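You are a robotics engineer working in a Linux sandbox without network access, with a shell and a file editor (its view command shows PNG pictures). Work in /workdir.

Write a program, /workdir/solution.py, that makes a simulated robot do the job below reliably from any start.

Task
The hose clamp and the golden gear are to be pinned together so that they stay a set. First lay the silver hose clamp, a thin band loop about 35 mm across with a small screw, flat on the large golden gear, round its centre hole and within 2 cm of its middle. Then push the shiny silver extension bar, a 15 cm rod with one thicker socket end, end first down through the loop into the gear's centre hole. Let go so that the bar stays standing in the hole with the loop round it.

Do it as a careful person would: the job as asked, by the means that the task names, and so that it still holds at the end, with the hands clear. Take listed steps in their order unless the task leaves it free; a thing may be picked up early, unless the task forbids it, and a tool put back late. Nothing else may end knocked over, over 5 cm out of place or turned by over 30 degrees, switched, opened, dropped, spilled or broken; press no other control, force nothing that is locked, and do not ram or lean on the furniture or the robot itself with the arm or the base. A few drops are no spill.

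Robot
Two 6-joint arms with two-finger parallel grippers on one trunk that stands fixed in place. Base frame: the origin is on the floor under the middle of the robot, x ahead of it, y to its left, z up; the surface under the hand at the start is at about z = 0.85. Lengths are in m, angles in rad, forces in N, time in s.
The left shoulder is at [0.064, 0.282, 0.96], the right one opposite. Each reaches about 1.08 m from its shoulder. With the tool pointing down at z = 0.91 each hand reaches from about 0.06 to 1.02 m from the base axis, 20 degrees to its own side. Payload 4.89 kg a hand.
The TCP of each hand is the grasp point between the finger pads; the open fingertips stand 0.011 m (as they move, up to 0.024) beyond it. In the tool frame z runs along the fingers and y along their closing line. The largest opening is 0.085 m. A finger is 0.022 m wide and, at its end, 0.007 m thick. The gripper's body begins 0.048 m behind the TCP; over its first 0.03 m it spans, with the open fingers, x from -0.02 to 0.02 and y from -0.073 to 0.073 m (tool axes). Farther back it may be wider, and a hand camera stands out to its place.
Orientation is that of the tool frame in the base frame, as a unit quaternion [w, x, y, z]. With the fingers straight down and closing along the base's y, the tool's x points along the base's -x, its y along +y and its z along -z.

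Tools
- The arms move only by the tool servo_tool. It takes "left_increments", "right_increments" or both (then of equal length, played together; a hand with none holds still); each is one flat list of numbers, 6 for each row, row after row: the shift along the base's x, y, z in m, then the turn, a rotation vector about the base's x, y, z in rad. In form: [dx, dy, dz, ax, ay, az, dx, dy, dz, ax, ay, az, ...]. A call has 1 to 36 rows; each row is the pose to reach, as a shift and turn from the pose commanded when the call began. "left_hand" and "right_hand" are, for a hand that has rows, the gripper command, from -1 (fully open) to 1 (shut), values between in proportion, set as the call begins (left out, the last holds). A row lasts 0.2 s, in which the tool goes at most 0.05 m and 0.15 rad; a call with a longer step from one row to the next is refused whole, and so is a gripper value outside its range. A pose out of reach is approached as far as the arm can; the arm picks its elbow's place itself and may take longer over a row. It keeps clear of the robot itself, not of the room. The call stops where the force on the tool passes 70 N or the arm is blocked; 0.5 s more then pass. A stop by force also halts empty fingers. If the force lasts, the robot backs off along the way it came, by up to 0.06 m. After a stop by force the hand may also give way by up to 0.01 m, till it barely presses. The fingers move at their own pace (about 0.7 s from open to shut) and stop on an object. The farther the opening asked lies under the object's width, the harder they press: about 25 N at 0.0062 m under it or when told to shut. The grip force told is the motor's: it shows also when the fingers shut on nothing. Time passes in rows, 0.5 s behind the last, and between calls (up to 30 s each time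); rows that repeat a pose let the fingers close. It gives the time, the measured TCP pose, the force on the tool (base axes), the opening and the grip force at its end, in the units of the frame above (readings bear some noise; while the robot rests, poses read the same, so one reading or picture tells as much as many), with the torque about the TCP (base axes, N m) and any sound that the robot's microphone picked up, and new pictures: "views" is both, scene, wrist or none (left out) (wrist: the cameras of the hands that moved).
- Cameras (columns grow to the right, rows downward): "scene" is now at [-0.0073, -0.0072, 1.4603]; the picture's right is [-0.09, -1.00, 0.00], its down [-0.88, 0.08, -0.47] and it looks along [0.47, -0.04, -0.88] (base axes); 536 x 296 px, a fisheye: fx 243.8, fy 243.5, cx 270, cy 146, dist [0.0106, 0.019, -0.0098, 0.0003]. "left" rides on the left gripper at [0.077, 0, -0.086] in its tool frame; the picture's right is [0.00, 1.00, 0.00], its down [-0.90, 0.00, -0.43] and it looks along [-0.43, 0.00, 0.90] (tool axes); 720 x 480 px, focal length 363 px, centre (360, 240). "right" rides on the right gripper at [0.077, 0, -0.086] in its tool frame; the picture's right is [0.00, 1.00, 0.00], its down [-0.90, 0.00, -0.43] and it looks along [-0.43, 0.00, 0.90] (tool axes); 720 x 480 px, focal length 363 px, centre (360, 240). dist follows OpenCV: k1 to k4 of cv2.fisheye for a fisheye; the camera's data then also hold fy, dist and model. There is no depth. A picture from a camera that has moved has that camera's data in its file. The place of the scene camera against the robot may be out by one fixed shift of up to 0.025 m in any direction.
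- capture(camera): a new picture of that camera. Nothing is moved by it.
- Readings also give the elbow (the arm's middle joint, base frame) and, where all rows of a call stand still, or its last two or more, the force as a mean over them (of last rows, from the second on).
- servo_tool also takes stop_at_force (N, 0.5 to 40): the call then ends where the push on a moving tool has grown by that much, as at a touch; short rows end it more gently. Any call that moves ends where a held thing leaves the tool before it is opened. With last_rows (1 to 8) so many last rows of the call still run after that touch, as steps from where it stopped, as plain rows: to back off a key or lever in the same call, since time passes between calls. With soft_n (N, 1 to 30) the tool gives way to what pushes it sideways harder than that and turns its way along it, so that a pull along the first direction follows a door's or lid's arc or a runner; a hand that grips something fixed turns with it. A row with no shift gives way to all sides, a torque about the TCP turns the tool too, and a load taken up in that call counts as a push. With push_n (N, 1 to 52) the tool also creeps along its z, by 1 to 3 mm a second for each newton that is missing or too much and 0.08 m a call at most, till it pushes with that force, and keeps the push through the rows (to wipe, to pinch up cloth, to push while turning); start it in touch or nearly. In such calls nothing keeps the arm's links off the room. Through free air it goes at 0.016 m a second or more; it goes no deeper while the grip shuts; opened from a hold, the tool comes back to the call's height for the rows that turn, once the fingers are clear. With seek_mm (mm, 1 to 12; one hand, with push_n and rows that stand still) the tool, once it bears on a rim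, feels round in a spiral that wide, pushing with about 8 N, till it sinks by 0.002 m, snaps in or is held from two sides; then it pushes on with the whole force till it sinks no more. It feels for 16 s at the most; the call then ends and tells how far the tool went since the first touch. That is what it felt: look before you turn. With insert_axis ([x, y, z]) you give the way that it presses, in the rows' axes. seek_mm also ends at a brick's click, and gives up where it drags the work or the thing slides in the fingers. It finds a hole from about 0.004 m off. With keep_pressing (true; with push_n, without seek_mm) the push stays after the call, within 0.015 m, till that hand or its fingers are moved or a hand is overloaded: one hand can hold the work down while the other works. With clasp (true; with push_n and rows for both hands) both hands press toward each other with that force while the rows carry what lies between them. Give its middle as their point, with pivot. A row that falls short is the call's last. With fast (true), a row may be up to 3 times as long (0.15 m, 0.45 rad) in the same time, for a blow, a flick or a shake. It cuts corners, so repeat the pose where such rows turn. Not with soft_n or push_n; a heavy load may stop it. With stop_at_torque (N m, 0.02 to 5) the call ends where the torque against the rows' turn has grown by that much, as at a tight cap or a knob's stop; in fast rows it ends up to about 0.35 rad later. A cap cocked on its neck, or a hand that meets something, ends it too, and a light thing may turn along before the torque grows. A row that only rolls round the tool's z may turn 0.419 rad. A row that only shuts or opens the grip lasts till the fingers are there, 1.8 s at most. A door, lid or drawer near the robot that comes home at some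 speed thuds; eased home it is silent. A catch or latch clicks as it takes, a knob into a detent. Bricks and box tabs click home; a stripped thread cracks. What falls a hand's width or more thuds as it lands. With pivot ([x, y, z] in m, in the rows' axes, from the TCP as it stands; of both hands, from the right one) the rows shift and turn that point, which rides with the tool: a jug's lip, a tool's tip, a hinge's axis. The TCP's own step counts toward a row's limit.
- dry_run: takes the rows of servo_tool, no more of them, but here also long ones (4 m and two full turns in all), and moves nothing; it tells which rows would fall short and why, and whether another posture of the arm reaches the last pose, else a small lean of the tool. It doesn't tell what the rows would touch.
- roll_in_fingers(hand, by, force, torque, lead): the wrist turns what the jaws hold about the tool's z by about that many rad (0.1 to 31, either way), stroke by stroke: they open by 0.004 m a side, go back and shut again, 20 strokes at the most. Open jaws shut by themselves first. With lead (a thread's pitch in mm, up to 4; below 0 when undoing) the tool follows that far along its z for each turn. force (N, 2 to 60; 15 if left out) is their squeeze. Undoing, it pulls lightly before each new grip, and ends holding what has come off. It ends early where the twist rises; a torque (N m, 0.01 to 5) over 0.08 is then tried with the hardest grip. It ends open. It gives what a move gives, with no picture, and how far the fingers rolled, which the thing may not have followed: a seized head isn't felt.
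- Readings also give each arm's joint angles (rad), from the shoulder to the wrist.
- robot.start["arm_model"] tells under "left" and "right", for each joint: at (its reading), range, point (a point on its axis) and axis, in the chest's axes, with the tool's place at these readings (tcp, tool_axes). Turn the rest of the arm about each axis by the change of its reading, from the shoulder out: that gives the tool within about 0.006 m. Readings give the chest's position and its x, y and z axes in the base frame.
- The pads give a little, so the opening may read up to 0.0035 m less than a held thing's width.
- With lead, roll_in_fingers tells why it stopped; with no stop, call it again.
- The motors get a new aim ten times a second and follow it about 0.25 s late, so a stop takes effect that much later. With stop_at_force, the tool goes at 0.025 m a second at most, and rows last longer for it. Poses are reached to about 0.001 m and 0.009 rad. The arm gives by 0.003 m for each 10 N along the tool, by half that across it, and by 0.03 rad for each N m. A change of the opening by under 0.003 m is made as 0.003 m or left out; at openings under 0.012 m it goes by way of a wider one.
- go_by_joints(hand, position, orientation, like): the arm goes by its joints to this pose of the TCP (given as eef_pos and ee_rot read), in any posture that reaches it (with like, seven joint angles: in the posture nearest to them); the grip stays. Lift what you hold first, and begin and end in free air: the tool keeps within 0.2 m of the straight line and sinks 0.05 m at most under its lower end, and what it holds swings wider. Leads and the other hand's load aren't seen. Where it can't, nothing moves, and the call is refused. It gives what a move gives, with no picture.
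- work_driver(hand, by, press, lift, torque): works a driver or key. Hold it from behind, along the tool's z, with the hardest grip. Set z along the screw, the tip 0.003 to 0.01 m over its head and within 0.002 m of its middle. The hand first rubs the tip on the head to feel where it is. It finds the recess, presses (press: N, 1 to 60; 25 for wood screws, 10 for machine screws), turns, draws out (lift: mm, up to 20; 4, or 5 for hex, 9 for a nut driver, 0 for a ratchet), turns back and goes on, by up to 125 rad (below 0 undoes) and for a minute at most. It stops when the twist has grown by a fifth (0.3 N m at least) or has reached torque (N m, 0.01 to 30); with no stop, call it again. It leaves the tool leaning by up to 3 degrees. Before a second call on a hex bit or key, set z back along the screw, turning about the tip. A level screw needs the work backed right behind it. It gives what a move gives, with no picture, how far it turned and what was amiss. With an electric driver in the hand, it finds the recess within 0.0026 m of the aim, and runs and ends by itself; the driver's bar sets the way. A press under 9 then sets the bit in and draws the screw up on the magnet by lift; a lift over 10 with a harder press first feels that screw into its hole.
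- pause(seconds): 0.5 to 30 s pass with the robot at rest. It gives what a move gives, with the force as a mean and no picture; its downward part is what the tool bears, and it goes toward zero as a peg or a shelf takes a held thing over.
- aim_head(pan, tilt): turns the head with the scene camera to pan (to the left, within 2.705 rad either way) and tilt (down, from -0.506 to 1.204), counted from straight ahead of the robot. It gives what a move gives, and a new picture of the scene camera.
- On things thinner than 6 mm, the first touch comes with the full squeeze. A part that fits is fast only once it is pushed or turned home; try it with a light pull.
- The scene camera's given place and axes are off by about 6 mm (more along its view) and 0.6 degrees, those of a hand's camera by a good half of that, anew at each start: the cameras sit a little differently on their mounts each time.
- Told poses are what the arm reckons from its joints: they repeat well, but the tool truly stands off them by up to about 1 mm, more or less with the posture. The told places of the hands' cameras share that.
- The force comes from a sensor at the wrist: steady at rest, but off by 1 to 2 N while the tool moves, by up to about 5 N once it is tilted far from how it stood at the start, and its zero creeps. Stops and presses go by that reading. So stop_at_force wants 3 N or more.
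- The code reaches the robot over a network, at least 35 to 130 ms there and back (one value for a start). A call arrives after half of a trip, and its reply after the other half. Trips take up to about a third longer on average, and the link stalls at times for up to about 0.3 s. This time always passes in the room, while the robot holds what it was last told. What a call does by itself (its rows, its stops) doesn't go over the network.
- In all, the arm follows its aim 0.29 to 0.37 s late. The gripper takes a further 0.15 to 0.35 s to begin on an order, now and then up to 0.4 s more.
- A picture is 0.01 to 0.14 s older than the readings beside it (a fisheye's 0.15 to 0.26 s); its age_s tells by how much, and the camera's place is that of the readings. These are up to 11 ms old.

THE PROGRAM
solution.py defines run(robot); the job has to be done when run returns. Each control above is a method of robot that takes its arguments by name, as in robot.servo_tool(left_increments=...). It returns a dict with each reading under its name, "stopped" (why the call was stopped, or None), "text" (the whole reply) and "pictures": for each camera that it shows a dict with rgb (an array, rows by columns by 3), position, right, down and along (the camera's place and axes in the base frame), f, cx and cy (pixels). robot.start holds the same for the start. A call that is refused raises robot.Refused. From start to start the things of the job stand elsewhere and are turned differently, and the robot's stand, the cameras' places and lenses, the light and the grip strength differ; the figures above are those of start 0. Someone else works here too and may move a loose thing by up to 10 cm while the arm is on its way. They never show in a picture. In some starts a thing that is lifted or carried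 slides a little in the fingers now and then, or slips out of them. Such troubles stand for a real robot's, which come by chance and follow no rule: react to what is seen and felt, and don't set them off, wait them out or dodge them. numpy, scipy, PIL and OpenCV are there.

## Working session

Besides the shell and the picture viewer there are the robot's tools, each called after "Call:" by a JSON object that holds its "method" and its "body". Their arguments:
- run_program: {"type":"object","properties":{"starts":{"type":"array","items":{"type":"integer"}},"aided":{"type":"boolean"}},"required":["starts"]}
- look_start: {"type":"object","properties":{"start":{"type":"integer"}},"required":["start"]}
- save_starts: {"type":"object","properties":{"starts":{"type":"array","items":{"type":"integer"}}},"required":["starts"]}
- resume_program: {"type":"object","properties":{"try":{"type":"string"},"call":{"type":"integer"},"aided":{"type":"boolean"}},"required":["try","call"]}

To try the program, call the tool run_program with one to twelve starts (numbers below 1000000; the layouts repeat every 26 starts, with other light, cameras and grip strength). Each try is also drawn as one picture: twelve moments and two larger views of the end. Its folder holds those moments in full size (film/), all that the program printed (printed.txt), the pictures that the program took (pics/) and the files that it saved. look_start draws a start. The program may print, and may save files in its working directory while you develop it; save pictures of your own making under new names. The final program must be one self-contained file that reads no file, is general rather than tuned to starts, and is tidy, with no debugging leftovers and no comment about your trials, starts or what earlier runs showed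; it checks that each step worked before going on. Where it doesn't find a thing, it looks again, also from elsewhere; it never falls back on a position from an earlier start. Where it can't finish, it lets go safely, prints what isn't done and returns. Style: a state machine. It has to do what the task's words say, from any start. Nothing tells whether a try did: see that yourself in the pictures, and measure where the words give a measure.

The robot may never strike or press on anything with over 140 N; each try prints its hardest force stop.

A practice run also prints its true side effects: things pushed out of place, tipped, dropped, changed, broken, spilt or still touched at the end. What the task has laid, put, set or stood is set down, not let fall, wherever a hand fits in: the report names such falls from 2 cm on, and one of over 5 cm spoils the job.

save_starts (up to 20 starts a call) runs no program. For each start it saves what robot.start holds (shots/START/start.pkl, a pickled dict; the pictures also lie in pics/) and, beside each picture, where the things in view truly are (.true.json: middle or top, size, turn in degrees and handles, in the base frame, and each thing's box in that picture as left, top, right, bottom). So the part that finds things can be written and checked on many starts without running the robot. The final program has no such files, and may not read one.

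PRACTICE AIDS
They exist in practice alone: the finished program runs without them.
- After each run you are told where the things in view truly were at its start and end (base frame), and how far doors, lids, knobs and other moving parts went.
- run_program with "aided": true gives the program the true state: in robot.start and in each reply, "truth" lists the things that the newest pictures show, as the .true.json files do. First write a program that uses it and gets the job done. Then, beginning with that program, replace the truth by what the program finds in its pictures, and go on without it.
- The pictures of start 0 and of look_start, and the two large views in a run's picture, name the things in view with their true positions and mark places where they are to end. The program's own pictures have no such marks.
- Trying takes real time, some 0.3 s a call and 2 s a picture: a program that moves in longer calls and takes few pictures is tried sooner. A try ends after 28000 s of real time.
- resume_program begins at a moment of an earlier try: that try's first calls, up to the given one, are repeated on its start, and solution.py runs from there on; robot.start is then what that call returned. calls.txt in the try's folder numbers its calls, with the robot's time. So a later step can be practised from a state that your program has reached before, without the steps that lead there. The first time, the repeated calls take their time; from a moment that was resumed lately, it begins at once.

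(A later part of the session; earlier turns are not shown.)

```bash
cd /workdir && cat src/f_arm.py
```

```text
# ---------------------------------------------------------------- the arms

Pose = namedtuple("Pose", "place yaw tilt")
FULL_OPENING = 0.0853


class Trouble(Exception):
    """A step did not go as it should."""


def attitude(yaw, tilt):
    """The tool's axes with the fingers leaning by tilt from straight down toward the heading yaw."""
    return turn(yaw * UP) @ turn([0, -tilt, 0]) @ np.diag([-1.0, 1.0, -1.0])


def shifted(pose, shift):
    return pose._replace(place=pose.place + shift)


def pose_with(point_in_tool, place, yaw, tilt):
    """The pose that brings a point which rides with the tool to a place."""
    return Pose(place - attitude(yaw, tilt) @ point_in_tool, yaw, tilt)


def between(start, end, step, turn_step):
    turning = np.hypot(end.yaw - start.yaw, end.tilt - start.tilt)
    count = max(1, int(np.ceil(max(np.linalg.norm(end.place - start.place) / step, turning / turn_step))))
    return [Pose(*(old + (new - old) * (k + 1) / count for old, new in zip(start, end))) for k in range(count)]


def touching_pose(place, yaw, tilt, opening):
    """The pose in which the lowest edge of the fingertips, so far open, meets a surface at this place."""
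    fingertip = np.interp(opening, (0.021, 0.0345, 0.05, 0.0645), (0.0243, 0.0234, 0.021, 0.0177))
    return pose_with(np.array([0.011 * np.sign(tilt), 0, fingertip]), place, yaw, tilt)


class Arm:
    """One arm with its gripper and camera. It keeps track of the pose last commanded, its aim."""

    def __init__(self, robot, side):
        self.robot, self.side = robot, side
        self.outward = 1 if side == "left" else -1
        self.base = np.array(robot.start["arm_model"][side]["point"][0])
        self.parked = Pose(np.array([0.42, 0.5 * self.outward, BENCH + 0.27]), 0.0, 0.0)
        self.way_back = []
        self.read(robot.start)
        self.aim_here(0.0)
        view = View(robot.start["pictures"][side])
        self.camera = (view.position - self.place) @ self.axes
        self.camera_axes = view.axes @ self.axes
        self.camera_error = None

    def read(self, reply):
        self.place = np.array(reply[f"{self.side}_eef_pos"])
        self.axes = Rotation.from_quat(np.roll(reply[f"{self.side}_ee_rot"], -1)).as_matrix()
        self.opening = reply[f"{self.side}_opening"]

    def aim_here(self, about_yaw):
        yaw = nearest_angle(bearing(self.axes[:, 1]) - np.pi / 2, about_yaw)
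        self.aim = Pose(self.place, yaw, np.arctan2(self.axes[:, 2] @ heading(yaw), -self.axes[2, 2]))
        self.aim_axes = self.axes

    def azimuth(self, place):
        return bearing(place - self.base)

    def rows(self, poses):
        steps = [np.append(pose.place - self.aim.place, turn_between(self.aim_axes, attitude(pose.yaw, pose.tilt)))
                 for pose in poses]
        return {f"{self.side}_increments": np.ravel(steps).tolist()}

    def reaches(self, *goals):
        poses = [pose for start, end in zip((self.aim,) + goals, goals) for pose in between(start, end, 0.15, 0.45)]
        return len(poses) <= 36 and "fall short" not in self.robot.dry_run(**self.rows(poses))["text"]

    def play(self, poses, opening=None, **options):
        """One call of the servo. Tells whether it ran to its end."""
        if opening is not None:
            options[f"{self.side}_hand"] = 1 - 2 * opening / FULL_OPENING
        reply = self.robot.servo_tool(**self.rows(poses), **options)
        self.read(reply)
        self.aim = min(poses, key=lambda pose: np.linalg.norm(pose.place - self.place)) if reply["stopped"] else poses[-1]
        if reply["stopped"]:
            self.aim = self.aim._replace(place=at_height(self.aim.place, self.place[2]))
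        self.aim_axes = attitude(self.aim.yaw, self.aim.tilt)
        astray = (np.linalg.norm(self.aim.place - self.place) > 0.002
                  or np.linalg.norm(turn_between(self.aim_axes, self.axes)) > 0.03)
        if astray:
            self.aim_here(self.aim.yaw)
        if self.way_back and self.opening < 0.004:
            self.way_back = []
            raise Trouble("the load slipped out of the fingers")
        return not (astray or reply["stopped"])

    def approach(self, goal, opening=None):
        """Goes in a straight line as far toward the goal as the arm can. Tells whether it got there."""
        poses = between(self.aim, goal, 0.025 if self.way_back else 0.04, 0.11) + [goal]
        return all(self.play(poses[first:first + 24], opening) for first in range(0, len(poses), 24))

    def move(self, goal, opening=None):
        if not self.approach(goal, opening) and np.linalg.norm(goal.place - self.place) > 0.004:
            raise Trouble(f"the {self.side} arm did not get where it should")

    def lower(self, height, force=3.0):
        """Goes down slowly till it touches something, to this height at the most. Tells whether it touched."""
        poses = between(self.aim, self.aim._replace(place=at_height(self.aim.place, height)), 0.002, 0.1)
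        return not all(self.play(poses[first:first + 36], stop_at_force=force) for first in range(0, len(poses), 36))

    def grip(self, opening):
        self.play([self.aim] * 5, opening)

    def take(self, touching, opening, widths):
        """Feels for the surface with the fingertips and shuts them just above it."""
        self.move(shifted(touching, 0.016 * UP), opening)
        if not self.lower(touching.place[2] - 0.008) or self.place[2] > touching.place[2] + 0.004:
            raise Trouble("the fingertips did not meet the surface where it should be")
        self.move(shifted(self.aim, 0.002 * UP))
        self.grip(0)
        if not widths[0] < self.opening < widths[1]:
            self.grip(opening)
            raise Trouble("the fingers did not shut on the right width")
        self.way_back = [self.aim]

    def carry(self, *goals):
        """Moves the load, and remembers the way so that it can be put back."""
        for goal in goals:
            self.move(goal)
            self.way_back.append(goal)

    def let_go(self):
        self.way_back = []
        self.grip(min(max(self.opening + 0.016, 0.04), FULL_OPENING))

    def set_down(self, resting):
        self.move(shifted(resting, 0.03 * UP))
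        self.lower(resting.place[2] - 0.004)
        self.let_go()

    def put_back(self):
        resting, *way = self.way_back
        self.approach(shifted(self.aim, max(way[-1].place[2] - self.place[2], 0) * UP) if way else self.aim)
        while len(self.way_back) > 1:
            self.approach(self.way_back.pop())
        self.set_down(resting)

    def park(self):
        if self.aim is not self.parked:
            if self.place[2] < BENCH + 0.11:
                self.approach(self.aim._replace(place=at_height(self.aim.place, BENCH + 0.11)))
            self.approach(self.parked, FULL_OPENING)

    def viewpoint(self, point, distance, yaw, tilt, right=0.0, down=-0.2):
        """The pose that shows a point at this distance, so far right of and below the picture's middle."""
        return pose_with(self.camera + distance * unit(np.array([right, down, 1.0])) @ self.camera_axes, point, yaw, tilt)

    def view(self):
        """A new picture, with the camera's place put right once its error is known."""
        view = View(self.robot.capture(camera=self.side)["pictures"][self.side])
        if self.camera_error is not None:
            view.position += self.axes @ self.camera_error[:3]
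            view.axes = view.axes @ turn(self.axes @ self.camera_error[3:]).T
        return view

    def look(self, point, distance, yaw, tilt=-0.1, **offsets):
        """Comes down on a viewpoint from above, and takes a picture."""
        goal = self.viewpoint(point, distance, yaw, tilt, **offsets)
        if apart(goal.place, self.place) > 0.15 and goal.place[2] < BENCH + 0.15:
            self.approach(shifted(goal, 0.06 * UP), FULL_OPENING)
        self.approach(goal, FULL_OPENING)
        return self.view()

    def calibrate(self, gear):
        """Finds the camera's shift and turn on its mount from views of the gear, which must agree."""
        self.camera_error = None
        spreads = np.array([0.004] * 3 + [0.006] * 3 + [1.0] * 2)
        terms, gaps = [np.diag(1 / spreads)], [np.zeros(8)]
        for distance, swing, tilt, right, down in CALIBRATION_VIEWS:
            view = self.look(gear, distance, self.azimuth(gear) + swing, tilt, right=right, down=down)
            found = find_gear_in(view)
            if found.score > 0.22:
                weights = view.sight_axes(found.place) / np.array([[0.0004], [0.0004], [0.002]])
                by_turn = np.cross(self.axes.T, found.place - view.position).T
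                terms.append(weights @ np.hstack([self.axes, by_turn, -np.eye(3)[:, :2]]))
                gaps.append(weights @ (gear - found.place))
        terms, gaps = np.vstack(terms), np.concatenate(gaps)
        solution = np.linalg.lstsq(terms, gaps, rcond=None)[0]
        if len(gaps) < 8 + 3 * 4 or np.abs(terms @ solution - gaps).max() > 4:
            raise Trouble(f"the {self.side} camera's views of the gear disagree")
        self.camera_error = solution[:6]


CALIBRATION_VIEWS = ((0.20, 0.0, -0.1, 0.0, -0.2), (0.15, 1.3, -0.1, 0.0, -0.1), (0.26, 0.3, 0.1, 0.45, -0.3),
                     (0.16, -1.3, 0.0, -0.3, -0.25), (0.20, 0.0, 0.5, 0.0, -0.05))
```

```bash
cd /workdir && cat src/g_job.py; cat dev/hooks.py; cat build.sh
```

```text
# ---------------------------------------------------------------- the job

Grasp = namedtuple("Grasp", "arm touching upright facing")
VANTAGES = grid((0.56, 0.72), (0.0, 0.34, -0.34), [BENCH])
SEARCH_ROUNDS = ((0.34, 0.0, 1.0), (0.28, 0.5, 0.7), (0.40, -0.5, 0.5))
CLAMP_OPENING, CLAMP_WIDTHS = 0.05, (0.030, 0.039)
BAR_OPENING, BAR_WIDTHS = 0.033, (0.008, 0.0135)
MOST_VISITS = 12


class Hopeless(Exception):
    """The job cannot be finished."""


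class Job:
    """The state machine. Each state is a method that returns the next one, or None at the end."""

    def __init__(self, robot):
        self.robot = robot
        self.arms = [Arm(robot, side) for side in ("left", "right")]
        views = [View(robot.start["pictures"][arm.side]) for arm in self.arms]
        self.last_seen = {spot: best_apart([found for view in views for found in spot(view)], 1)[0].place
                          for spot in (spot_gear, spot_clamp, spot_bar)}
        self.clamp_laid = False
        self.gear = self.clamp = self.bar = self.grasp = self.bar_in_hand = None

    def run(self):
        state, visits = self.find_gear, Counter()
        try:
            while state:
                visits[state.__name__] += 1
                if visits[state.__name__] > MOST_VISITS:
                    raise Hopeless("the same step failed again and again")
                try:
                    state = state()
                except (Trouble, self.robot.Refused) as trouble:
                    print(f"{state.__name__}: {trouble}")
                    state = self.recover
        except Hopeless as reason:
            self.give_up(reason)

    def give_up(self, reason):
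        for _ in self.arms:
            with suppress(Trouble, self.robot.Refused):
                self.recover()
        undone = "the bar is not in the gear" if self.clamp_laid else "neither the clamp nor the bar is in its place"
        print(f"Not done: {undone} ({reason}).")

    # ---- helpers

    def other(self, arm):
        return next(other for other in self.arms if other is not arm)

    def alone(self, arm):
        """Parks the other arm, so that this one has the bench to itself."""
        self.other(arm).park()
        return arm

    def by_nearness(self, *places):
        return sorted(self.arms, key=lambda arm: max(apart(arm.base, place) for place in places))

    def look_at(self, place, distance):
        arm = self.alone(self.by_nearness(place)[0])
        return arm.look(place, distance, arm.azimuth(place))

    def search(self, name, spot, least, confirm):
        """Looks over the bench from one vantage point after another till a close look confirms a find."""
        hint = self.last_seen[spot]
        first = np.array([np.clip(hint[0], 0.54, 0.72), np.clip(hint[1], -0.45, 0.45), BENCH])
        for distance, yaw, strictness in SEARCH_ROUNDS:
            for vantage in [first] + sorted(VANTAGES, key=lambda vantage: apart(vantage, hint)):
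                view = self.alone(self.by_nearness(vantage)[0]).look(vantage, distance, yaw, -0.2)
                for candidate in spot(view):
                    found = confirm(candidate) if candidate.score > least * strictness else None
                    if found:
                        self.last_seen[spot] = found.place
                        return found
        raise Hopeless(f"the {name} was not found")

    def free_spot(self, near, arms):
        """A place on bare bench, clear of the gear, that is in easy reach of these arms."""
        vantage = np.array([0.62, np.clip(near[1], -0.3, 0.3), BENCH])
        view = self.alone(self.by_nearness(vantage)[0]).look(vantage, 0.36, 0.0, -0.2)
        patch = grid(span(0.09, 0.005), span(0.09, 0.005), [0])
        patch = patch[np.linalg.norm(patch, axis=1) < 0.09]
        spots = [spot for spot in cells_in_sight(view, 0.02, BENCH)
                 if apart(spot, self.gear) > 0.15 and all(0.45 < apart(spot, arm.base) < 0.76 for arm in arms)]
        if not spots:
            raise Trouble("there is no free spot in sight")

        def cost(spot):
            points = (spot + patch)[None]
            return np.mean(np.where(view.shows(points), view.at(view.not_bench, points), 1) > 0.6) + 0.3 * apart(spot, near)

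        return min(spots, key=cost)

    def anchor(self, view):
        """Shifts a view so that the gear lies just where it is known to be. It must still be there."""
        found = fit_gear(view, self.gear)
        if found.score < 0.16 or apart(found.place, self.gear) > 0.008:
            raise Trouble("the gear is no longer where it was")
        across = view.sight_axes(self.gear)[:2]
        view.position += across @ (self.gear - found.place) @ across
        return view

    def clamp_is_round_hole(self, clamp, tolerance):
        return clamp.score > 0.5 and apart(clamp.place, self.gear) < tolerance

    # ---- states: the gear

    def recover(self):
        for arm in sorted(self.arms, key=lambda arm: bool(arm.way_back)):
            if arm.way_back:
                arm.put_back()
            arm.park()
        return self.inspect_gear if self.gear is not None else self.find_gear

    def find_gear(self):
        def confirm(candidate):
            found = find_gear_in(self.look_at(candidate.place, 0.2))
            return found if found.score > 0.25 else None

        self.gear = at_height(self.search("gear", spot_gear, 0.4, confirm).place, TEETH_TOP)
        return self.inspect_gear

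    def calibrate(self):
        for arm in self.by_nearness(self.gear):
            if arm.camera_error is None:
                self.alone(arm).calibrate(self.gear)
        return self.inspect_gear

    def inspect_gear(self):
        """Measures the gear, sees where the clamp is on it, and so decides what is left to do."""
        view = self.look_at(self.gear, 0.18)
        gear = find_gear_in(view)
        if gear.score < 0.25:
            return self.find_gear
        moved = apart(gear.place, self.gear) > 0.015
        self.gear = self.last_seen[spot_gear] = at_height(gear.place, TEETH_TOP)
        if any(arm.camera_error is None for arm in self.arms):
            return self.calibrate
        if moved:
            return self.inspect_gear
        self.clamp = fit_clamp_on_gear(self.anchor(view), self.gear)
        self.clamp_laid = self.clamp_is_round_hole(self.clamp, 0.003)
        if self.clamp_laid:
            return self.find_bar
        return self.take_clamp if self.clamp.score > 0.5 else self.find_clamp

    # ---- states: the clamp

    def find_clamp(self):
        def confirm(candidate):
            found = fit_clamp_on_bench(self.look_at(candidate.place, 0.18), candidate.place)
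            return found if found.score > 0.35 else None

        self.clamp = self.search("clamp", spot_clamp, 0.11, confirm)
        return self.take_clamp

    def clamp_poses(self, arm, goal):
        """Where the fingertips touch on either side of the clamp, and the poses that carry it low to the goal."""
        yaw = nearest_angle(self.clamp.angle, arm.azimuth(self.clamp.place), np.pi)
        touching = touching_pose(self.clamp.place, yaw, 0.0, CLAMP_OPENING)
        height = HUB_TOP + 0.036
        return touching, [Pose(at_height(place, height), yaw, 0.0) for place in (self.clamp.place, goal)]

    def take_clamp(self):
        goal = at_height(self.gear, HUB_TOP)
        arm = self.alone(self.by_nearness(self.clamp.place, goal)[0])
        if not arm.reaches(*self.clamp_poses(arm, goal)[1]):
            goal = self.free_spot(self.gear, self.arms)
            arm = self.alone(self.by_nearness(self.clamp.place)[0])
        touching, _ = self.clamp_poses(arm, goal)
        arm.approach(shifted(touching, 0.09 * UP), CLAMP_OPENING)
        arm.move(shifted(touching, 0.05 * UP))
        if self.clamp.place[2] == BENCH:
            found = fit_clamp_on_bench(arm.view(), self.clamp.place)
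        else:
            found = fit_clamp_on_gear(arm.view(), self.gear)
        if found.score < 0.3 or apart(found.place, self.clamp.place) > 0.006:
            raise Trouble("the clamp is no longer where it was")
        self.clamp = self.clamp._replace(place=found.place)
        touching, way = self.clamp_poses(arm, goal)
        arm.take(touching, CLAMP_OPENING, CLAMP_WIDTHS)
        resting = shifted(arm.aim, goal - self.clamp.place)
        self.last_seen[spot_clamp] = (goal + self.clamp.place) / 2
        arm.carry(*way)
        if goal[2] == BENCH:
            arm.set_down(resting)
            return self.recover
        self.grasp = Grasp(arm, resting, None, None)
        return self.lay_clamp

    def lay_clamp(self):
        arm, height = self.grasp.arm, self.grasp.touching.place[2]
        if not arm.lower(height - 0.006):
            raise Trouble("the clamp did not meet the gear")
        self.anchor(arm.view())
        arm.let_go()
        arm.move(shifted(arm.aim, 0.05 * UP))
        return self.inspect_gear

    # ---- states: the bar

    def find_bar(self):
        def confirm(candidate):
            arm = self.alone(self.by_nearness(candidate.place)[0])
            across = nearest_angle(candidate.angle + np.pi / 2, arm.azimuth(candidate.place), np.pi)
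            view = arm.look(candidate.place, 0.2, across)
            both_ways = [fit_lying_bar(view, candidate._replace(angle=candidate.angle + flip)) for flip in (0, np.pi)]
            found = max(both_ways, key=lambda bar: socket_evidence(view, bar))
            return found if found.score > 0.3 and socket_evidence(view, found) > 0.8 else None

        self.bar = self.search("bar", spot_bar, 0.2, confirm)
        self.grasp = self.plan_grasp()
        return self.take_bar if self.grasp else self.move_bar

    def grip_place(self, distance=GRIP_DISTANCE):
        return at_height(self.bar.place, BENCH) + (distance - BAR_LENGTH / 2) * heading(self.bar.angle)

    def bar_seen_from(self, place, axes):
        """The lying bar's socket end and direction, in the frame of a tool at this place."""
        tip, axis = lying_bar(self.bar.place, self.bar.angle)
        return (tip - place) @ axes * [1, 0, 1], unit(axis @ axes * [1, 0, 1])

    def plan_grasp(self):
        """A grasp with the hand leaning toward the bar's thin end, from which the arm can stand it in the gear."""
        place = self.grip_place()
        if apart(place, self.gear) < GEAR_RADIUS + 0.04:
            return None
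        between_arms = np.mean([arm.azimuth(self.gear) for arm in self.arms])
        for arm, tilt in itertools.product(self.by_nearness(place), (-0.61, -0.5)):
            middle = arm.azimuth(place) + 0.24 * arm.outward
            wanted = nearest_angle(self.bar.angle, middle)
            yaw = np.clip(wanted, middle - 2.92, middle + 2.92)
            touching = touching_pose(place, yaw, tilt, BAR_OPENING)
            pick = (shifted(touching, 0.07 * UP), touching, shifted(touching, 0.05 * UP))
            if abs(yaw - wanted) > 0.14 or not self.alone(arm).reaches(*pick):
                continue
            held = self.bar_seen_from(touching.place, attitude(yaw, tilt))
            away = at_height(self.gear + unit(place - self.gear) * min(apart(place, self.gear), 0.2), HUB_TOP + 0.02)
            for swing, spot in itertools.product((0.8, 1.05, 0.55, 1.3), (away, at_height(self.gear, HUB_TOP + 0.045))):
                facing = between_arms - swing * arm.outward
                upright, inside = (upright_pose(held, tip, facing) for tip in (spot, at_height(self.gear, BENCH)))
                if arm.reaches(*pick, upright, shifted(inside, 0.05 * UP), inside, withdrawn(inside)):
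                    return Grasp(arm, touching, upright, facing)
        return None

    def move_bar(self):
        """Lays the bar, taken from above, where and how a leaning hand can grasp it."""
        distances = sorted(np.arange(0.04, 0.135, 0.005), key=lambda distance: abs(distance - GRIP_DISTANCE))
        place = max(map(self.grip_place, distances), key=lambda place: min(apart(place, self.gear), GEAR_RADIUS + 0.035))
        arm = self.by_nearness(place)[0]
        goal = self.free_spot(place, [arm])
        yaw = nearest_angle(self.bar.angle, arm.azimuth(place), np.pi)
        touching = touching_pose(place, yaw, 0.0, BAR_OPENING)
        self.alone(arm).approach(shifted(touching, 0.08 * UP), BAR_OPENING)
        arm.take(touching, BAR_OPENING, BAR_WIDTHS)
        across = nearest_angle(arm.azimuth(goal) + np.pi / 2, yaw, np.pi)
        resting = Pose(at_height(goal, arm.aim.place[2]), across, 0.0)
        arm.carry(shifted(arm.aim, 0.04 * UP), shifted(resting, 0.04 * UP))
        arm.set_down(resting)
        self.last_seen[spot_bar] = goal
        return self.recover

    def take_bar(self):
        arm, touching = self.alone(self.grasp.arm), self.grasp.touching
        arm.move(shifted(touching, 0.07 * UP), BAR_OPENING)
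        found = fit_lying_bar(arm.view(), self.bar, 0.1)
        if found.score < 0.35 or apart(found.place, self.bar.place) > 0.008:
            raise Trouble("the bar is no longer where it was")
        arm.take(touching, BAR_OPENING, BAR_WIDTHS)
        tip, axis = self.bar_seen_from(arm.place, arm.axes)
        arm.carry(shifted(arm.aim, 0.04 * UP))
        score, found, _ = fit_bar_in_air([(arm.view(), 0, 0.04)], arm.place + arm.axes @ tip, arm.axes @ axis,
                                         arm.axes[:, 1], (0, 0.002, 0.024, 0, 0))
        found = (found - arm.place) @ arm.axes
        if score < 0.3 or np.linalg.norm(found - tip) > 0.014:
            raise Trouble("the bar is not held where it should be")
        self.bar_in_hand = found, axis
        return self.bring_bar

    def bring_bar(self):
        """Turns the bar upright, holds it over the gear, and brings the other hand's camera to the side."""
        arm, facing = self.grasp.arm, self.grasp.facing
        arm.carry(self.grasp.upright)
        self.last_seen[spot_bar] = (self.gear + arm.place) / 2
        arm.carry(upright_pose(self.bar_in_hand, at_height(self.gear, HUB_TOP + 0.026), facing))
        watcher = self.other(arm)
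        for tilt, distance, swing in itertools.product((0.9, 0.65, 0.4), (0.25, 0.28), (1.57, 1.8, 1.3, 2.05, 1.1)):
            pose = watcher.viewpoint(self.gear, distance, facing + swing * arm.outward, tilt, down=-0.3)
            if watcher.reaches(shifted(pose, 0.06 * UP), pose):
                watcher.move(shifted(pose, 0.06 * UP))
                watcher.move(pose)
                return self.align_bar
        raise Trouble("the other hand cannot get a view of the bar")

    def align_bar(self):
        """Brings the socket over the hole, measuring both in the same pictures."""
        arm = self.grasp.arm
        goal = at_height(self.gear, HUB_TOP + 0.02)
        for _ in range(5):
            front, side = self.anchor(arm.view()), self.anchor(self.other(arm).view())
            if not self.clamp_is_round_hole(fit_clamp_on_gear(side, self.gear), 0.005):
                raise Trouble("the clamp is no longer round the hole")
            tip, axis = self.bar_in_hand
            score, tip, axis = fit_bar_in_air([(front, 0, 0.04), (side, 0, 0.04), (side, 0.09, BAR_LENGTH)],
                                              arm.place + arm.axes @ tip, arm.axes @ axis, arm.axes[:, 1],
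                                              (0.007, 0.002, 0.016, 0.21, 0.005))
            if score < 0.3:
                raise Trouble("the bar is not seen in the hand")
            self.bar_in_hand = (tip - arm.place) @ arm.axes, axis @ arm.axes
            aligned = upright_pose(self.bar_in_hand, goal, self.grasp.facing)
            if not 0.5 < aligned.tilt < 1.25:
                raise Trouble("the bar has turned too far in the fingers")
            close = np.linalg.norm((tip - goal) * [1, 1, 0.4]) < 0.0015 and abs(aligned.tilt - arm.aim.tilt) < 0.03
            arm.move(aligned)
            if close:
                return self.insert_bar
        raise Trouble("the bar does not stay over the hole")

    def insert_bar(self):
        arm = self.grasp.arm
        above = arm.aim
        bottom = above.place[2] - (HUB_TOP + 0.02 - BENCH)
        touched = arm.lower(bottom - 0.01, force=5.0)
        if not touched or arm.place[2] > bottom + 0.008:
            arm.move(shifted(above, 0.004 * UP))
            return self.align_bar
        self.anchor(self.other(arm).view())
        arm.let_go()
        arm.move(withdrawn(arm.aim))
        return self.check_bar

    def check_bar(self):
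        arm = self.grasp.arm
        views = [self.anchor(each.view()) for each in self.arms]
        score, _, _ = fit_bar_in_air([(view, 0.035, BAR_LENGTH) for view in views], at_height(self.gear, BENCH), UP,
                                     arm.axes[:, 1], (0.001, 0.001, 0, 0.15, 0.15), pivot=0)
        if score < 0.3:
            raise Trouble("the bar does not stand in the gear")
        return self.finish

    def finish(self):
        for arm in self.arms:
            arm.park()
        print("Done: the bar stands in the gear's hole with the clamp round it.")


def upright_pose(bar_in_hand, tip_place, yaw):
    """The pose in which the held bar hangs upright with its socket end at this place."""
    tip, axis = bar_in_hand
    return pose_with(tip, tip_place, yaw, np.arctan2(-axis[0], -axis[2]))


def withdrawn(pose):
    return shifted(pose, 0.04 * UP - 0.06 * heading(pose.yaw))


def run(robot):
    Job(robot).run()


# ======== dev hooks
import pickle, time, builtins, traceback
_f = open('trace.txt', 'w'); LOG = []; _T = {}; _S = {'state': '', 'clock': 0}
def log(*a): builtins.print(*a, file=_f, flush=True)
def print(*a): log('>>>', *a); builtins.print(*a)
def _fmt(x):
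    if isinstance(x, Sighting): return f"({x.score:.2f} {x.place.round(4)} {np.degrees(x.angle):.0f})"
    if isinstance(x, np.ndarray): return str(x.round(4))
    if isinstance(x, (tuple, list)): return '[' + ' '.join(map(_fmt, x)) + ']'
    if isinstance(x, (float, np.floating)): return f'{x:.3f}'
    return str(x)
def _wrap(name):
    f = globals()[name]
    def g(*a, **k):
        r = f(*a, **k); log('     ', name, _fmt(r))
        if name == 'fit_bar_in_air': LOG.append(dict(tag='airfit', views=[(v.index, v.position.copy(), v.axes.copy(), lo, hi) for v, lo, hi in a[0]], args=a[1:], kw=k, result=r))
        return r
    g.__name__ = name; globals()[name] = g
for _n in 'spot_gear spot_clamp spot_bar fit_gear fit_clamp_on_bench fit_clamp_on_gear fit_lying_bar socket_evidence fit_bar_in_air'.split(): _wrap(_n)
def _state(name):
    f = getattr(Job, name)
    def g(self):
        _S['state'] = name; log('==', name, 't=%.0f' % _S['clock'], 'cpu=%.0f' % time.process_time()); return f(self)
    g.__name__ = name; setattr(Job, name, g)
for _n in STATES: _state(_n)
_read = Arm.read
def _r(self, reply):
    _read(self, reply); _S['clock'] = reply.get('clock', 0); self.reply = reply
Arm.read = _r
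_play = Arm.play
def _p(self, poses, opening=None, **o):
    r = None
    try:
        r = _play(self, poses, opening, **o); return r
    finally:
        e = self.reply; g = poses[-1]
        log('  ', self.side[0], len(poses), g.place.round(4), '%.2f %.2f' % (g.yaw, g.tilt), 'err', ((self.place - g.place) * 1000).round(1), 'open', self.opening, 'F', e[self.side + '_wrist_force'], o.get('stop_at_force', ''), '' if r else ('NOT ' + str(e['stopped'])[:70] + (e['text'][-200:] if 'short' in e['text'] else '')), [l for l in e['text'].split('\n') if 'sound' in l.lower() or 'thud' in l] or '')
Arm.play = _p
_reaches = Arm.reaches
def _re(self, *g):
    r = _reaches(self, *g); log('   reaches', self.side, r, _fmt(tuple(g[-1]))); return r
Arm.reaches = _re
_cal = Arm.calibrate
def _c(self, g):
    _cal(self, g); log('   calibrated', self.side, (self.camera_error * 1000).round(1))
Arm.calibrate = _c
_view = Arm.view
def _v(self):
    cap = self.robot.capture; got = {}
    class P:
        def capture(s, **k): got['r'] = cap(**k); return got['r']
    rb = self.robot; self.robot = P()
    try: v = _view(self)
    finally: self.robot = rb
    r = got['r']; pic = dict(r['pictures'][self.side]); v.index = len(LOG)
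    pic.update(tag=_S['state'], p=self.place, R=self.axes, side=self.side, truth=r.get('truth'), opening=self.opening, position=v.position.copy(), right=v.axes[0], down=v.axes[1], along=v.axes[2])
    pic['png'] = cv2.imencode('.png', pic.pop('rgb'))[1]
    LOG.append(pic)
    log('   pic', v.index, self.side, [(t['name'].split()[-1], t['centre'], t['yaw'], t['tilt']) for t in r.get('truth') or [] if t['name'] in ('35 mm hose clamp', 'golden primary gear', 'extension bar')])
    return v
Arm.view = _v
_run = run
def run(robot):
    try: _run(robot)
    except Exception: log(traceback.format_exc()); raise
    finally: pickle.dump(LOG, open('log.pkl', 'wb'))
#!/bin/bash
cd /workdir; cat src/*.py > solution.py
if [ "$1" = dev ]; then
python - <<'P' >> solution.py
import re
s=open('/workdir/src/g_job.py').read(); s=s[s.index('# ---- states'):]
names=set(re.findall(r'self\.(\w+)\b(?!\()',s))&set(re.findall(r'def (\w+)\(self\)',s))
print('STATES=',sorted(names))
P
cat dev/hooks.py >> solution.py; fi
python -c "import ast;ast.parse(open('/workdir/solution.py').read())"; wc -l solution.py
```

Call:
{"method": "run_program", "body": {"starts": [9,15,20,25,21,13,19,1,11,14,16,17], "aided": true}}

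```text
start 9: the program ran to its end; ended at 184 s after 107 calls; force stops 0; side effects: none; picture: runs/011_start9/film.png
truly, at the start (base frame, m): 35 mm hose clamp middle [0.745, -0.018, 0.854], turned -96.0 degrees; golden primary gear middle [0.633, -0.174, 0.86], turned 163.0 degrees; extension bar middle [0.769, -0.139, 0.859], turned 118.0 degrees; M6 x 25 flange bolt middle [0.896, -0.438, 0.857], turned 147.0 degrees
truly, at the end (base frame, m): 35 mm hose clamp middle [0.634, -0.177, 0.875], turned -96.0 degrees; golden primary gear middle [0.633, -0.174, 0.86], turned 163.0 degrees; extension bar middle [0.631, -0.175, 0.925], turned -143.0 degrees
truly, parts that move: oil pump gear turns from 0 (shut) to 360 (open) degrees: -0 at the start, -0 to -0 on the way, -0 at the end
take_bar: the fingers did not shut on the right width
Done: the bar stands in the gear's hole with the clamp round it.

start 15: the program ran to its end; ended at 162 s after 94 calls; force stops 0; side effects: none; picture: runs/011_start15/film.png
truly, at the start (base frame, m): 35 mm hose clamp middle [0.761, 0.346, 0.854], turned -171.0 degrees; golden primary gear middle [0.644, -0.01, 0.86], turned 35.0 degrees; extension bar middle [0.771, -0.079, 0.859], turned -64.0 degrees
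truly, at the end (base frame, m): 35 mm hose clamp middle [0.64, -0.011, 0.875], turned -171.0 degrees; golden primary gear middle [0.644, -0.01, 0.86], turned 35.0 degrees; extension bar middle [0.643, -0.012, 0.925], turned -126.0 degrees
truly, parts that move: oil pump gear turns from 0 (shut) to 360 (open) degrees: -0 at the start, -0 to -0 on the way, -0 at the end
Done: the bar stands in the gear's hole with the clamp round it.

start 20: the program ran to its end; ended at 256 s after 128 calls; force stops 0; side effects: none; picture: runs/011_start20/film.png
truly, at the start (base frame, m): 35 mm hose clamp middle [0.611, 0.374, 0.854], turned 117.0 degrees; golden primary gear middle [0.624, -0.048, 0.86], turned -96.0 degrees; extension bar middle [0.722, -0.171, 0.859], turned 14.0 degrees; M6 x 25 flange bolt middle [0.846, -0.338, 0.857], turned 147.0 degrees; M10 x 105 head bolt middle [0.922, -0.109, 0.86], turned -77.0 degrees; M6 x 42 flange bolt middle [0.929, -0.304, 0.857], turned 63.0 degrees; M5 x 15 flange bolt middle [0.946, -0.138, 0.857], turned -178.0 degrees; M10 x 105 head bolt middle [0.929, -0.063, 0.86], turned -77.0 degrees; M4 x 10 pan screw middle [0.941, -0.305, 0.855], turned -89.0 degrees; M6 x 25 flange bolt middle [0.95, -0.284, 0.857], turned -86.0 degrees; sealing washer middle [0.954, -0.262, 0.853], turned -90.0 degrees; M10 x 105 head bolt middle [0.961, -0.145, 0.86], turned -92.0 degrees
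truly, at the end (base frame, m): 35 mm hose clamp middle [0.62, -0.044, 0.875], turned 117.0 degrees; golden primary gear middle [0.624, -0.048, 0.86], turned -96.0 degrees; extension bar middle [0.623, -0.049, 0.925], turned -134.0 degrees; steel oil cup middle [0.75, -0.61, 0.873], turned -90.0 degrees
truly, parts that move: oil pump gear turns from 0 (shut) to 360 (open) degrees: -0 at the start, -0 to -0 on the way, -0 at the end
Done: the bar stands in the gear's hole with the clamp round it.

start 25: the program ran to its end; ended at 162 s after 95 calls; force stops 0; side effects: none; picture: runs/011_start25/film.png
truly, at the start (base frame, m): 35 mm hose clamp middle [0.702, 0.193, 0.854], turned 60.0 degrees; golden primary gear middle [0.651, -0.235, 0.86], turned 105.0 degrees; extension bar middle [0.681, -0.457, 0.859], turned -92.0 degrees; steel oil cup middle [0.8, -0.71, 0.873], turned -90.0 degrees; M6 x 25 flange bolt middle [0.896, -0.438, 0.857], turned 147.0 degrees
truly, at the end (base frame, m): 35 mm hose clamp middle [0.654, -0.231, 0.875], turned 59.0 degrees; golden primary gear middle [0.651, -0.235, 0.86], turned 105.0 degrees; extension bar middle [0.649, -0.236, 0.925], turned -150.0 degrees
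truly, parts that move: oil pump gear turns from 0 (shut) to 360 (open) degrees: -0 at the start, -0 to -0 on the way, -0 at the end
Done: the bar stands in the gear's hole with the clamp round it.

start 21: the program ran to its end; ended at 804 s after 427 calls; force stops 0; side effects: none; picture: runs/011_start21/film.png
truly, at the start (base frame, m): 35 mm hose clamp middle [0.54, 0.026, 0.854], turned 31.0 degrees; golden primary gear middle [0.609, -0.274, 0.86], turned -177.0 degrees; extension bar middle [0.669, -0.173, 0.859], turned 158.0 degrees; M6 x 25 flange bolt middle [0.846, -0.438, 0.857], turned 147.0 degrees; steel oil cup middle [0.75, -0.71, 0.873], turned -90.0 degrees; M6 x 42 flange bolt middle [0.929, -0.404, 0.857], turned 63.0 degrees; M4 x 10 pan screw middle [0.941, -0.405, 0.855], turned -89.0 degrees; M6 x 25 flange bolt middle [0.95, -0.384, 0.857], turned -86.0 degrees; M6 x 18 socket screw middle [0.967, -0.402, 0.857], turned 93.0 degrees; sealing washer middle [0.954, -0.362, 0.853], turned -90.0 degrees; long pickup cable middle [0.977, -0.387, 0.859]
truly, at the end (base frame, m): 35 mm hose clamp middle [0.611, -0.273, 0.875], turned 31.0 degrees; golden primary gear middle [0.609, -0.274, 0.86], turned -177.0 degrees; extension bar middle [0.673, -0.175, 0.859], turned 157.0 degrees
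truly, parts that move: oil pump gear turns from 0 (shut) to 360 (open) degrees: -0 at the start, -0 to -0 on the way, -0 at the end
align_bar: the gear is no longer where it was
align_bar: the gear is no longer where it was
align_bar: the gear is no longer where it was
align_bar: the gear is no longer where it was
align_bar: the gear is no longer where it was
align_bar: the gear is no longer where it was
align_bar: the gear is no longer where it was
align_bar: the gear is no longer where it was
align_bar: the gear is no longer where it was
align_bar: the gear is no longer where it was
Not done: the bar is not in the gear (the same step failed again and again).

start 13: the program ran to its end; ended at 153 s after 88 calls; force stops 0; side effects: none; picture: runs/011_start13/film.png
truly, at the start (base frame, m): 35 mm hose clamp middle [0.486, -0.026, 0.854], turned 10.0 degrees; golden primary gear middle [0.505, -0.135, 0.86], turned 97.0 degrees; extension bar middle [0.602, -0.331, 0.859], turned 82.0 degrees; M6 x 25 flange bolt middle [0.796, -0.438, 0.857], turned 147.0 degrees; steel oil cup middle [0.7, -0.71, 0.873], turned -90.0 degrees; M6 x 42 flange bolt middle [0.879, -0.404, 0.857], turned 63.0 degrees; M4 x 10 pan screw middle [0.891, -0.405, 0.855], turned -89.0 degrees; M6 x 25 flange bolt middle [0.9, -0.384, 0.857], turned -86.0 degrees; sealing washer middle [0.904, -0.362, 0.853], turned -90.0 degrees; M6 x 18 socket screw middle [0.917, -0.402, 0.857], turned 93.0 degrees; long pickup cable middle [0.927, -0.387, 0.859]
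truly, at the end (base frame, m): 35 mm hose clamp middle [0.507, -0.133, 0.875], turned 26.0 degrees; golden primary gear middle [0.505, -0.135, 0.86], turned 97.0 degrees; extension bar middle [0.504, -0.136, 0.925], turned -139.0 degrees; steel oil cup middle [0.7, -0.71, 0.873], turned -90.0 degrees
truly, parts that move: oil pump gear turns from 0 (shut) to 360 (open) degrees: -0 at the start, -0 to -0 on the way, -0 at the end
Done: the bar stands in the gear's hole with the clamp round it.

start 19: the program ran to its end; ended at 154 s after 91 calls; force stops 0; side effects: none; picture: runs/011_start19/film.png
truly, at the start (base frame, m): 35 mm hose clamp middle [0.477, 0.045, 0.854], turned 56.0 degrees; golden primary gear middle [0.494, 0.179, 0.86], turned 68.0 degrees; extension bar middle [0.602, -0.339, 0.859], turned 74.0 degrees; M6 x 25 flange bolt middle [0.796, -0.338, 0.857], turned 147.0 degrees
truly, at the end (base frame, m): 35 mm hose clamp middle [0.497, 0.182, 0.875], turned 56.0 degrees; golden primary gear middle [0.494, 0.179, 0.86], turned 68.0 degrees; extension bar middle [0.493, 0.177, 0.925], turned -116.0 degrees; steel oil cup middle [0.7, -0.61, 0.873], turned -90.0 degrees
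truly, parts that move: oil pump gear turns from 0 (shut) to 360 (open) degrees: -0 at the start, -0 to -0 on the way, -0 at the end
Done: the bar stands in the gear's hole with the clamp round it.

start 1: the program ran to its end; ended at 256 s after 147 calls; force stops 0; side effects: none; picture: runs/011_start1/film.png
truly, at the start (base frame, m): 35 mm hose clamp middle [0.694, 0.167, 0.854], turned 168.0 degrees; golden primary gear middle [0.614, -0.081, 0.86], turned 15.0 degrees; extension bar middle [0.595, -0.43, 0.859], turned 119.0 degrees
truly, at the end (base frame, m): 35 mm hose clamp middle [0.609, -0.08, 0.875], turned 170.0 degrees; golden primary gear middle [0.614, -0.081, 0.86], turned 15.0 degrees; extension bar middle [0.615, -0.083, 0.925], turned -58.0 degrees
truly, parts that move: oil pump gear turns from 0 (shut) to 360 (open) degrees: -0 at the start, -0 to -0 on the way, -0 at the end
take_bar: the load slipped out of the fingers
take_bar: the fingertips did not meet the surface where it should be
bring_bar: the load slipped out of the fingers
Done: the bar stands in the gear's hole with the clamp round it.

start 11: the program ran to its end; ended at 154 s after 91 calls; force stops 0; side effects: none; picture: runs/011_start11/film.png
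truly, at the start (base frame, m): 35 mm hose clamp middle [0.727, 0.4, 0.854], turned 9.0 degrees; golden primary gear middle [0.583, 0.192, 0.86], turned 54.0 degrees; extension bar middle [0.644, -0.202, 0.859], turned 118.0 degrees; M10 x 105 head bolt middle [0.922, -0.109, 0.86], turned -77.0 degrees; M10 x 105 head bolt middle [0.904, 0.024, 0.86], turned -129.0 degrees; thin black lead middle [0.958, 0.214, 0.857]; M10 x 105 head bolt middle [0.929, -0.063, 0.86], turned -77.0 degrees
truly, at the end (base frame, m): 35 mm hose clamp middle [0.584, 0.193, 0.875], turned 9.0 degrees; golden primary gear middle [0.583, 0.192, 0.86], turned 54.0 degrees; extension bar middle [0.583, 0.19, 0.925], turned -115.0 degrees; steel oil cup middle [0.75, -0.61, 0.873], turned -90.0 degrees
truly, parts that move: oil pump gear turns from 0 (shut) to 360 (open) degrees: -0 at the start, -0 to -0 on the way, -0 at the end
Done: the bar stands in the gear's hole with the clamp round it.

start 14: the program ran to its end; ended at 165 s after 93 calls; force stops 0; side effects: none; picture: runs/011_start14/film.png
truly, at the start (base frame, m): 35 mm hose clamp middle [0.524, 0.331, 0.854], turned -20.0 degrees; golden primary gear middle [0.595, -0.1, 0.86], turned -79.0 degrees; extension bar middle [0.707, -0.293, 0.859], turned -39.0 degrees; M6 x 25 flange bolt middle [0.846, -0.338, 0.857], turned 147.0 degrees; M6 x 42 flange bolt middle [0.929, -0.304, 0.857], turned 63.0 degrees; black wire connector middle [0.903, 0.043, 0.858], turned -141.0 degrees; M10 x 105 head bolt middle [0.904, 0.024, 0.86], turned -129.0 degrees; steel oil cup middle [0.75, -0.61, 0.873], turned -90.0 degrees
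truly, at the end (base frame, m): 35 mm hose clamp middle [0.597, -0.101, 0.875], turned -20.0 degrees; golden primary gear middle [0.595, -0.1, 0.86], turned -79.0 degrees; extension bar middle [0.594, -0.101, 0.925], turned -138.0 degrees; steel oil cup middle [0.75, -0.61, 0.873], turned -90.0 degrees
truly, parts that move: oil pump gear turns from 0 (shut) to 360 (open) degrees: -0 at the start, -0 to -0 on the way, -0 at the end
Done: the bar stands in the gear's hole with the clamp round it.

start 16: the program ran to its end; ended at 196 s after 110 calls; force stops 0; side effects: none; picture: runs/011_start16/film.png
truly, at the start (base frame, m): 35 mm hose clamp middle [0.641, 0.104, 0.854], turned 67.0 degrees; golden primary gear middle [0.682, -0.137, 0.86], turned 97.0 degrees; extension bar middle [0.562, -0.185, 0.859], turned 131.0 degrees; steel oil cup middle [0.75, -0.61, 0.873], turned -90.0 degrees; M6 x 25 flange bolt middle [0.846, -0.338, 0.857], turned 147.0 degrees
truly, at the end (base frame, m): 35 mm hose clamp middle [0.683, -0.136, 0.875], turned 67.0 degrees; golden primary gear middle [0.682, -0.137, 0.86], turned 97.0 degrees; extension bar middle [0.683, -0.136, 0.925], turned 42.0 degrees; steel oil cup middle [0.75, -0.61, 0.873], turned -90.0 degrees
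truly, parts that move: oil pump gear turns from 0 (shut) to 360 (open) degrees: -0 at the start, -0 to -0 on the way, -0 at the end
take_bar: the fingers did not shut on the right width
Done: the bar stands in the gear's hole with the clamp round it.

start 17: the program ran to its end; ended at 393 s after 205 calls; force stops 0; side effects: none; picture: runs/011_start17/film.png
truly, at the start (base frame, m): 35 mm hose clamp middle [0.633, 0.295, 0.854], turned 126.0 degrees; golden primary gear middle [0.698, 0.018, 0.86], turned -134.0 degrees; extension bar middle [0.579, -0.167, 0.859], turned -131.0 degrees; M6 x 25 flange bolt middle [0.796, -0.388, 0.857], turned 147.0 degrees; M10 x 105 head bolt middle [0.872, -0.159, 0.86], turned -77.0 degrees; M5 x 15 flange bolt middle [0.896, -0.188, 0.857], turned -178.0 degrees; M10 x 105 head bolt middle [0.879, -0.113, 0.86], turned -77.0 degrees; M6 x 42 flange bolt middle [0.879, -0.354, 0.857], turned 63.0 degrees; M10 x 105 head bolt middle [0.911, -0.195, 0.86], turned -92.0 degrees; M10 x 105 head bolt middle [0.854, -0.026, 0.86], turned -129.0 degrees; M4 x 10 pan screw middle [0.891, -0.355, 0.855], turned -89.0 degrees; M6 x 25 flange bolt middle [0.9, -0.334, 0.857], turned -86.0 degrees; sealing washer middle [0.904, -0.312, 0.853], turned -90.0 degrees; M6 x 51 flange bolt middle [0.894, -0.109, 0.857], turned -63.0 degrees
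truly, at the end (base frame, m): 35 mm hose clamp middle [0.696, 0.02, 0.875], turned 126.0 degrees; golden primary gear middle [0.698, 0.018, 0.86], turned -134.0 degrees; extension bar middle [0.697, 0.016, 0.925], turned -127.0 degrees; steel oil cup middle [0.7, -0.66, 0.873], turned -90.0 degrees
truly, parts that move: oil pump gear turns from 0 (shut) to 360 (open) degrees: -0 at the start, -0 to -0 on the way, -0 at the end
align_bar: the gear is no longer where it was
align_bar: the gear is no longer where it was
align_bar: the gear is no longer where it was
Done: the bar stands in the gear's hole with the clamp round it.
```

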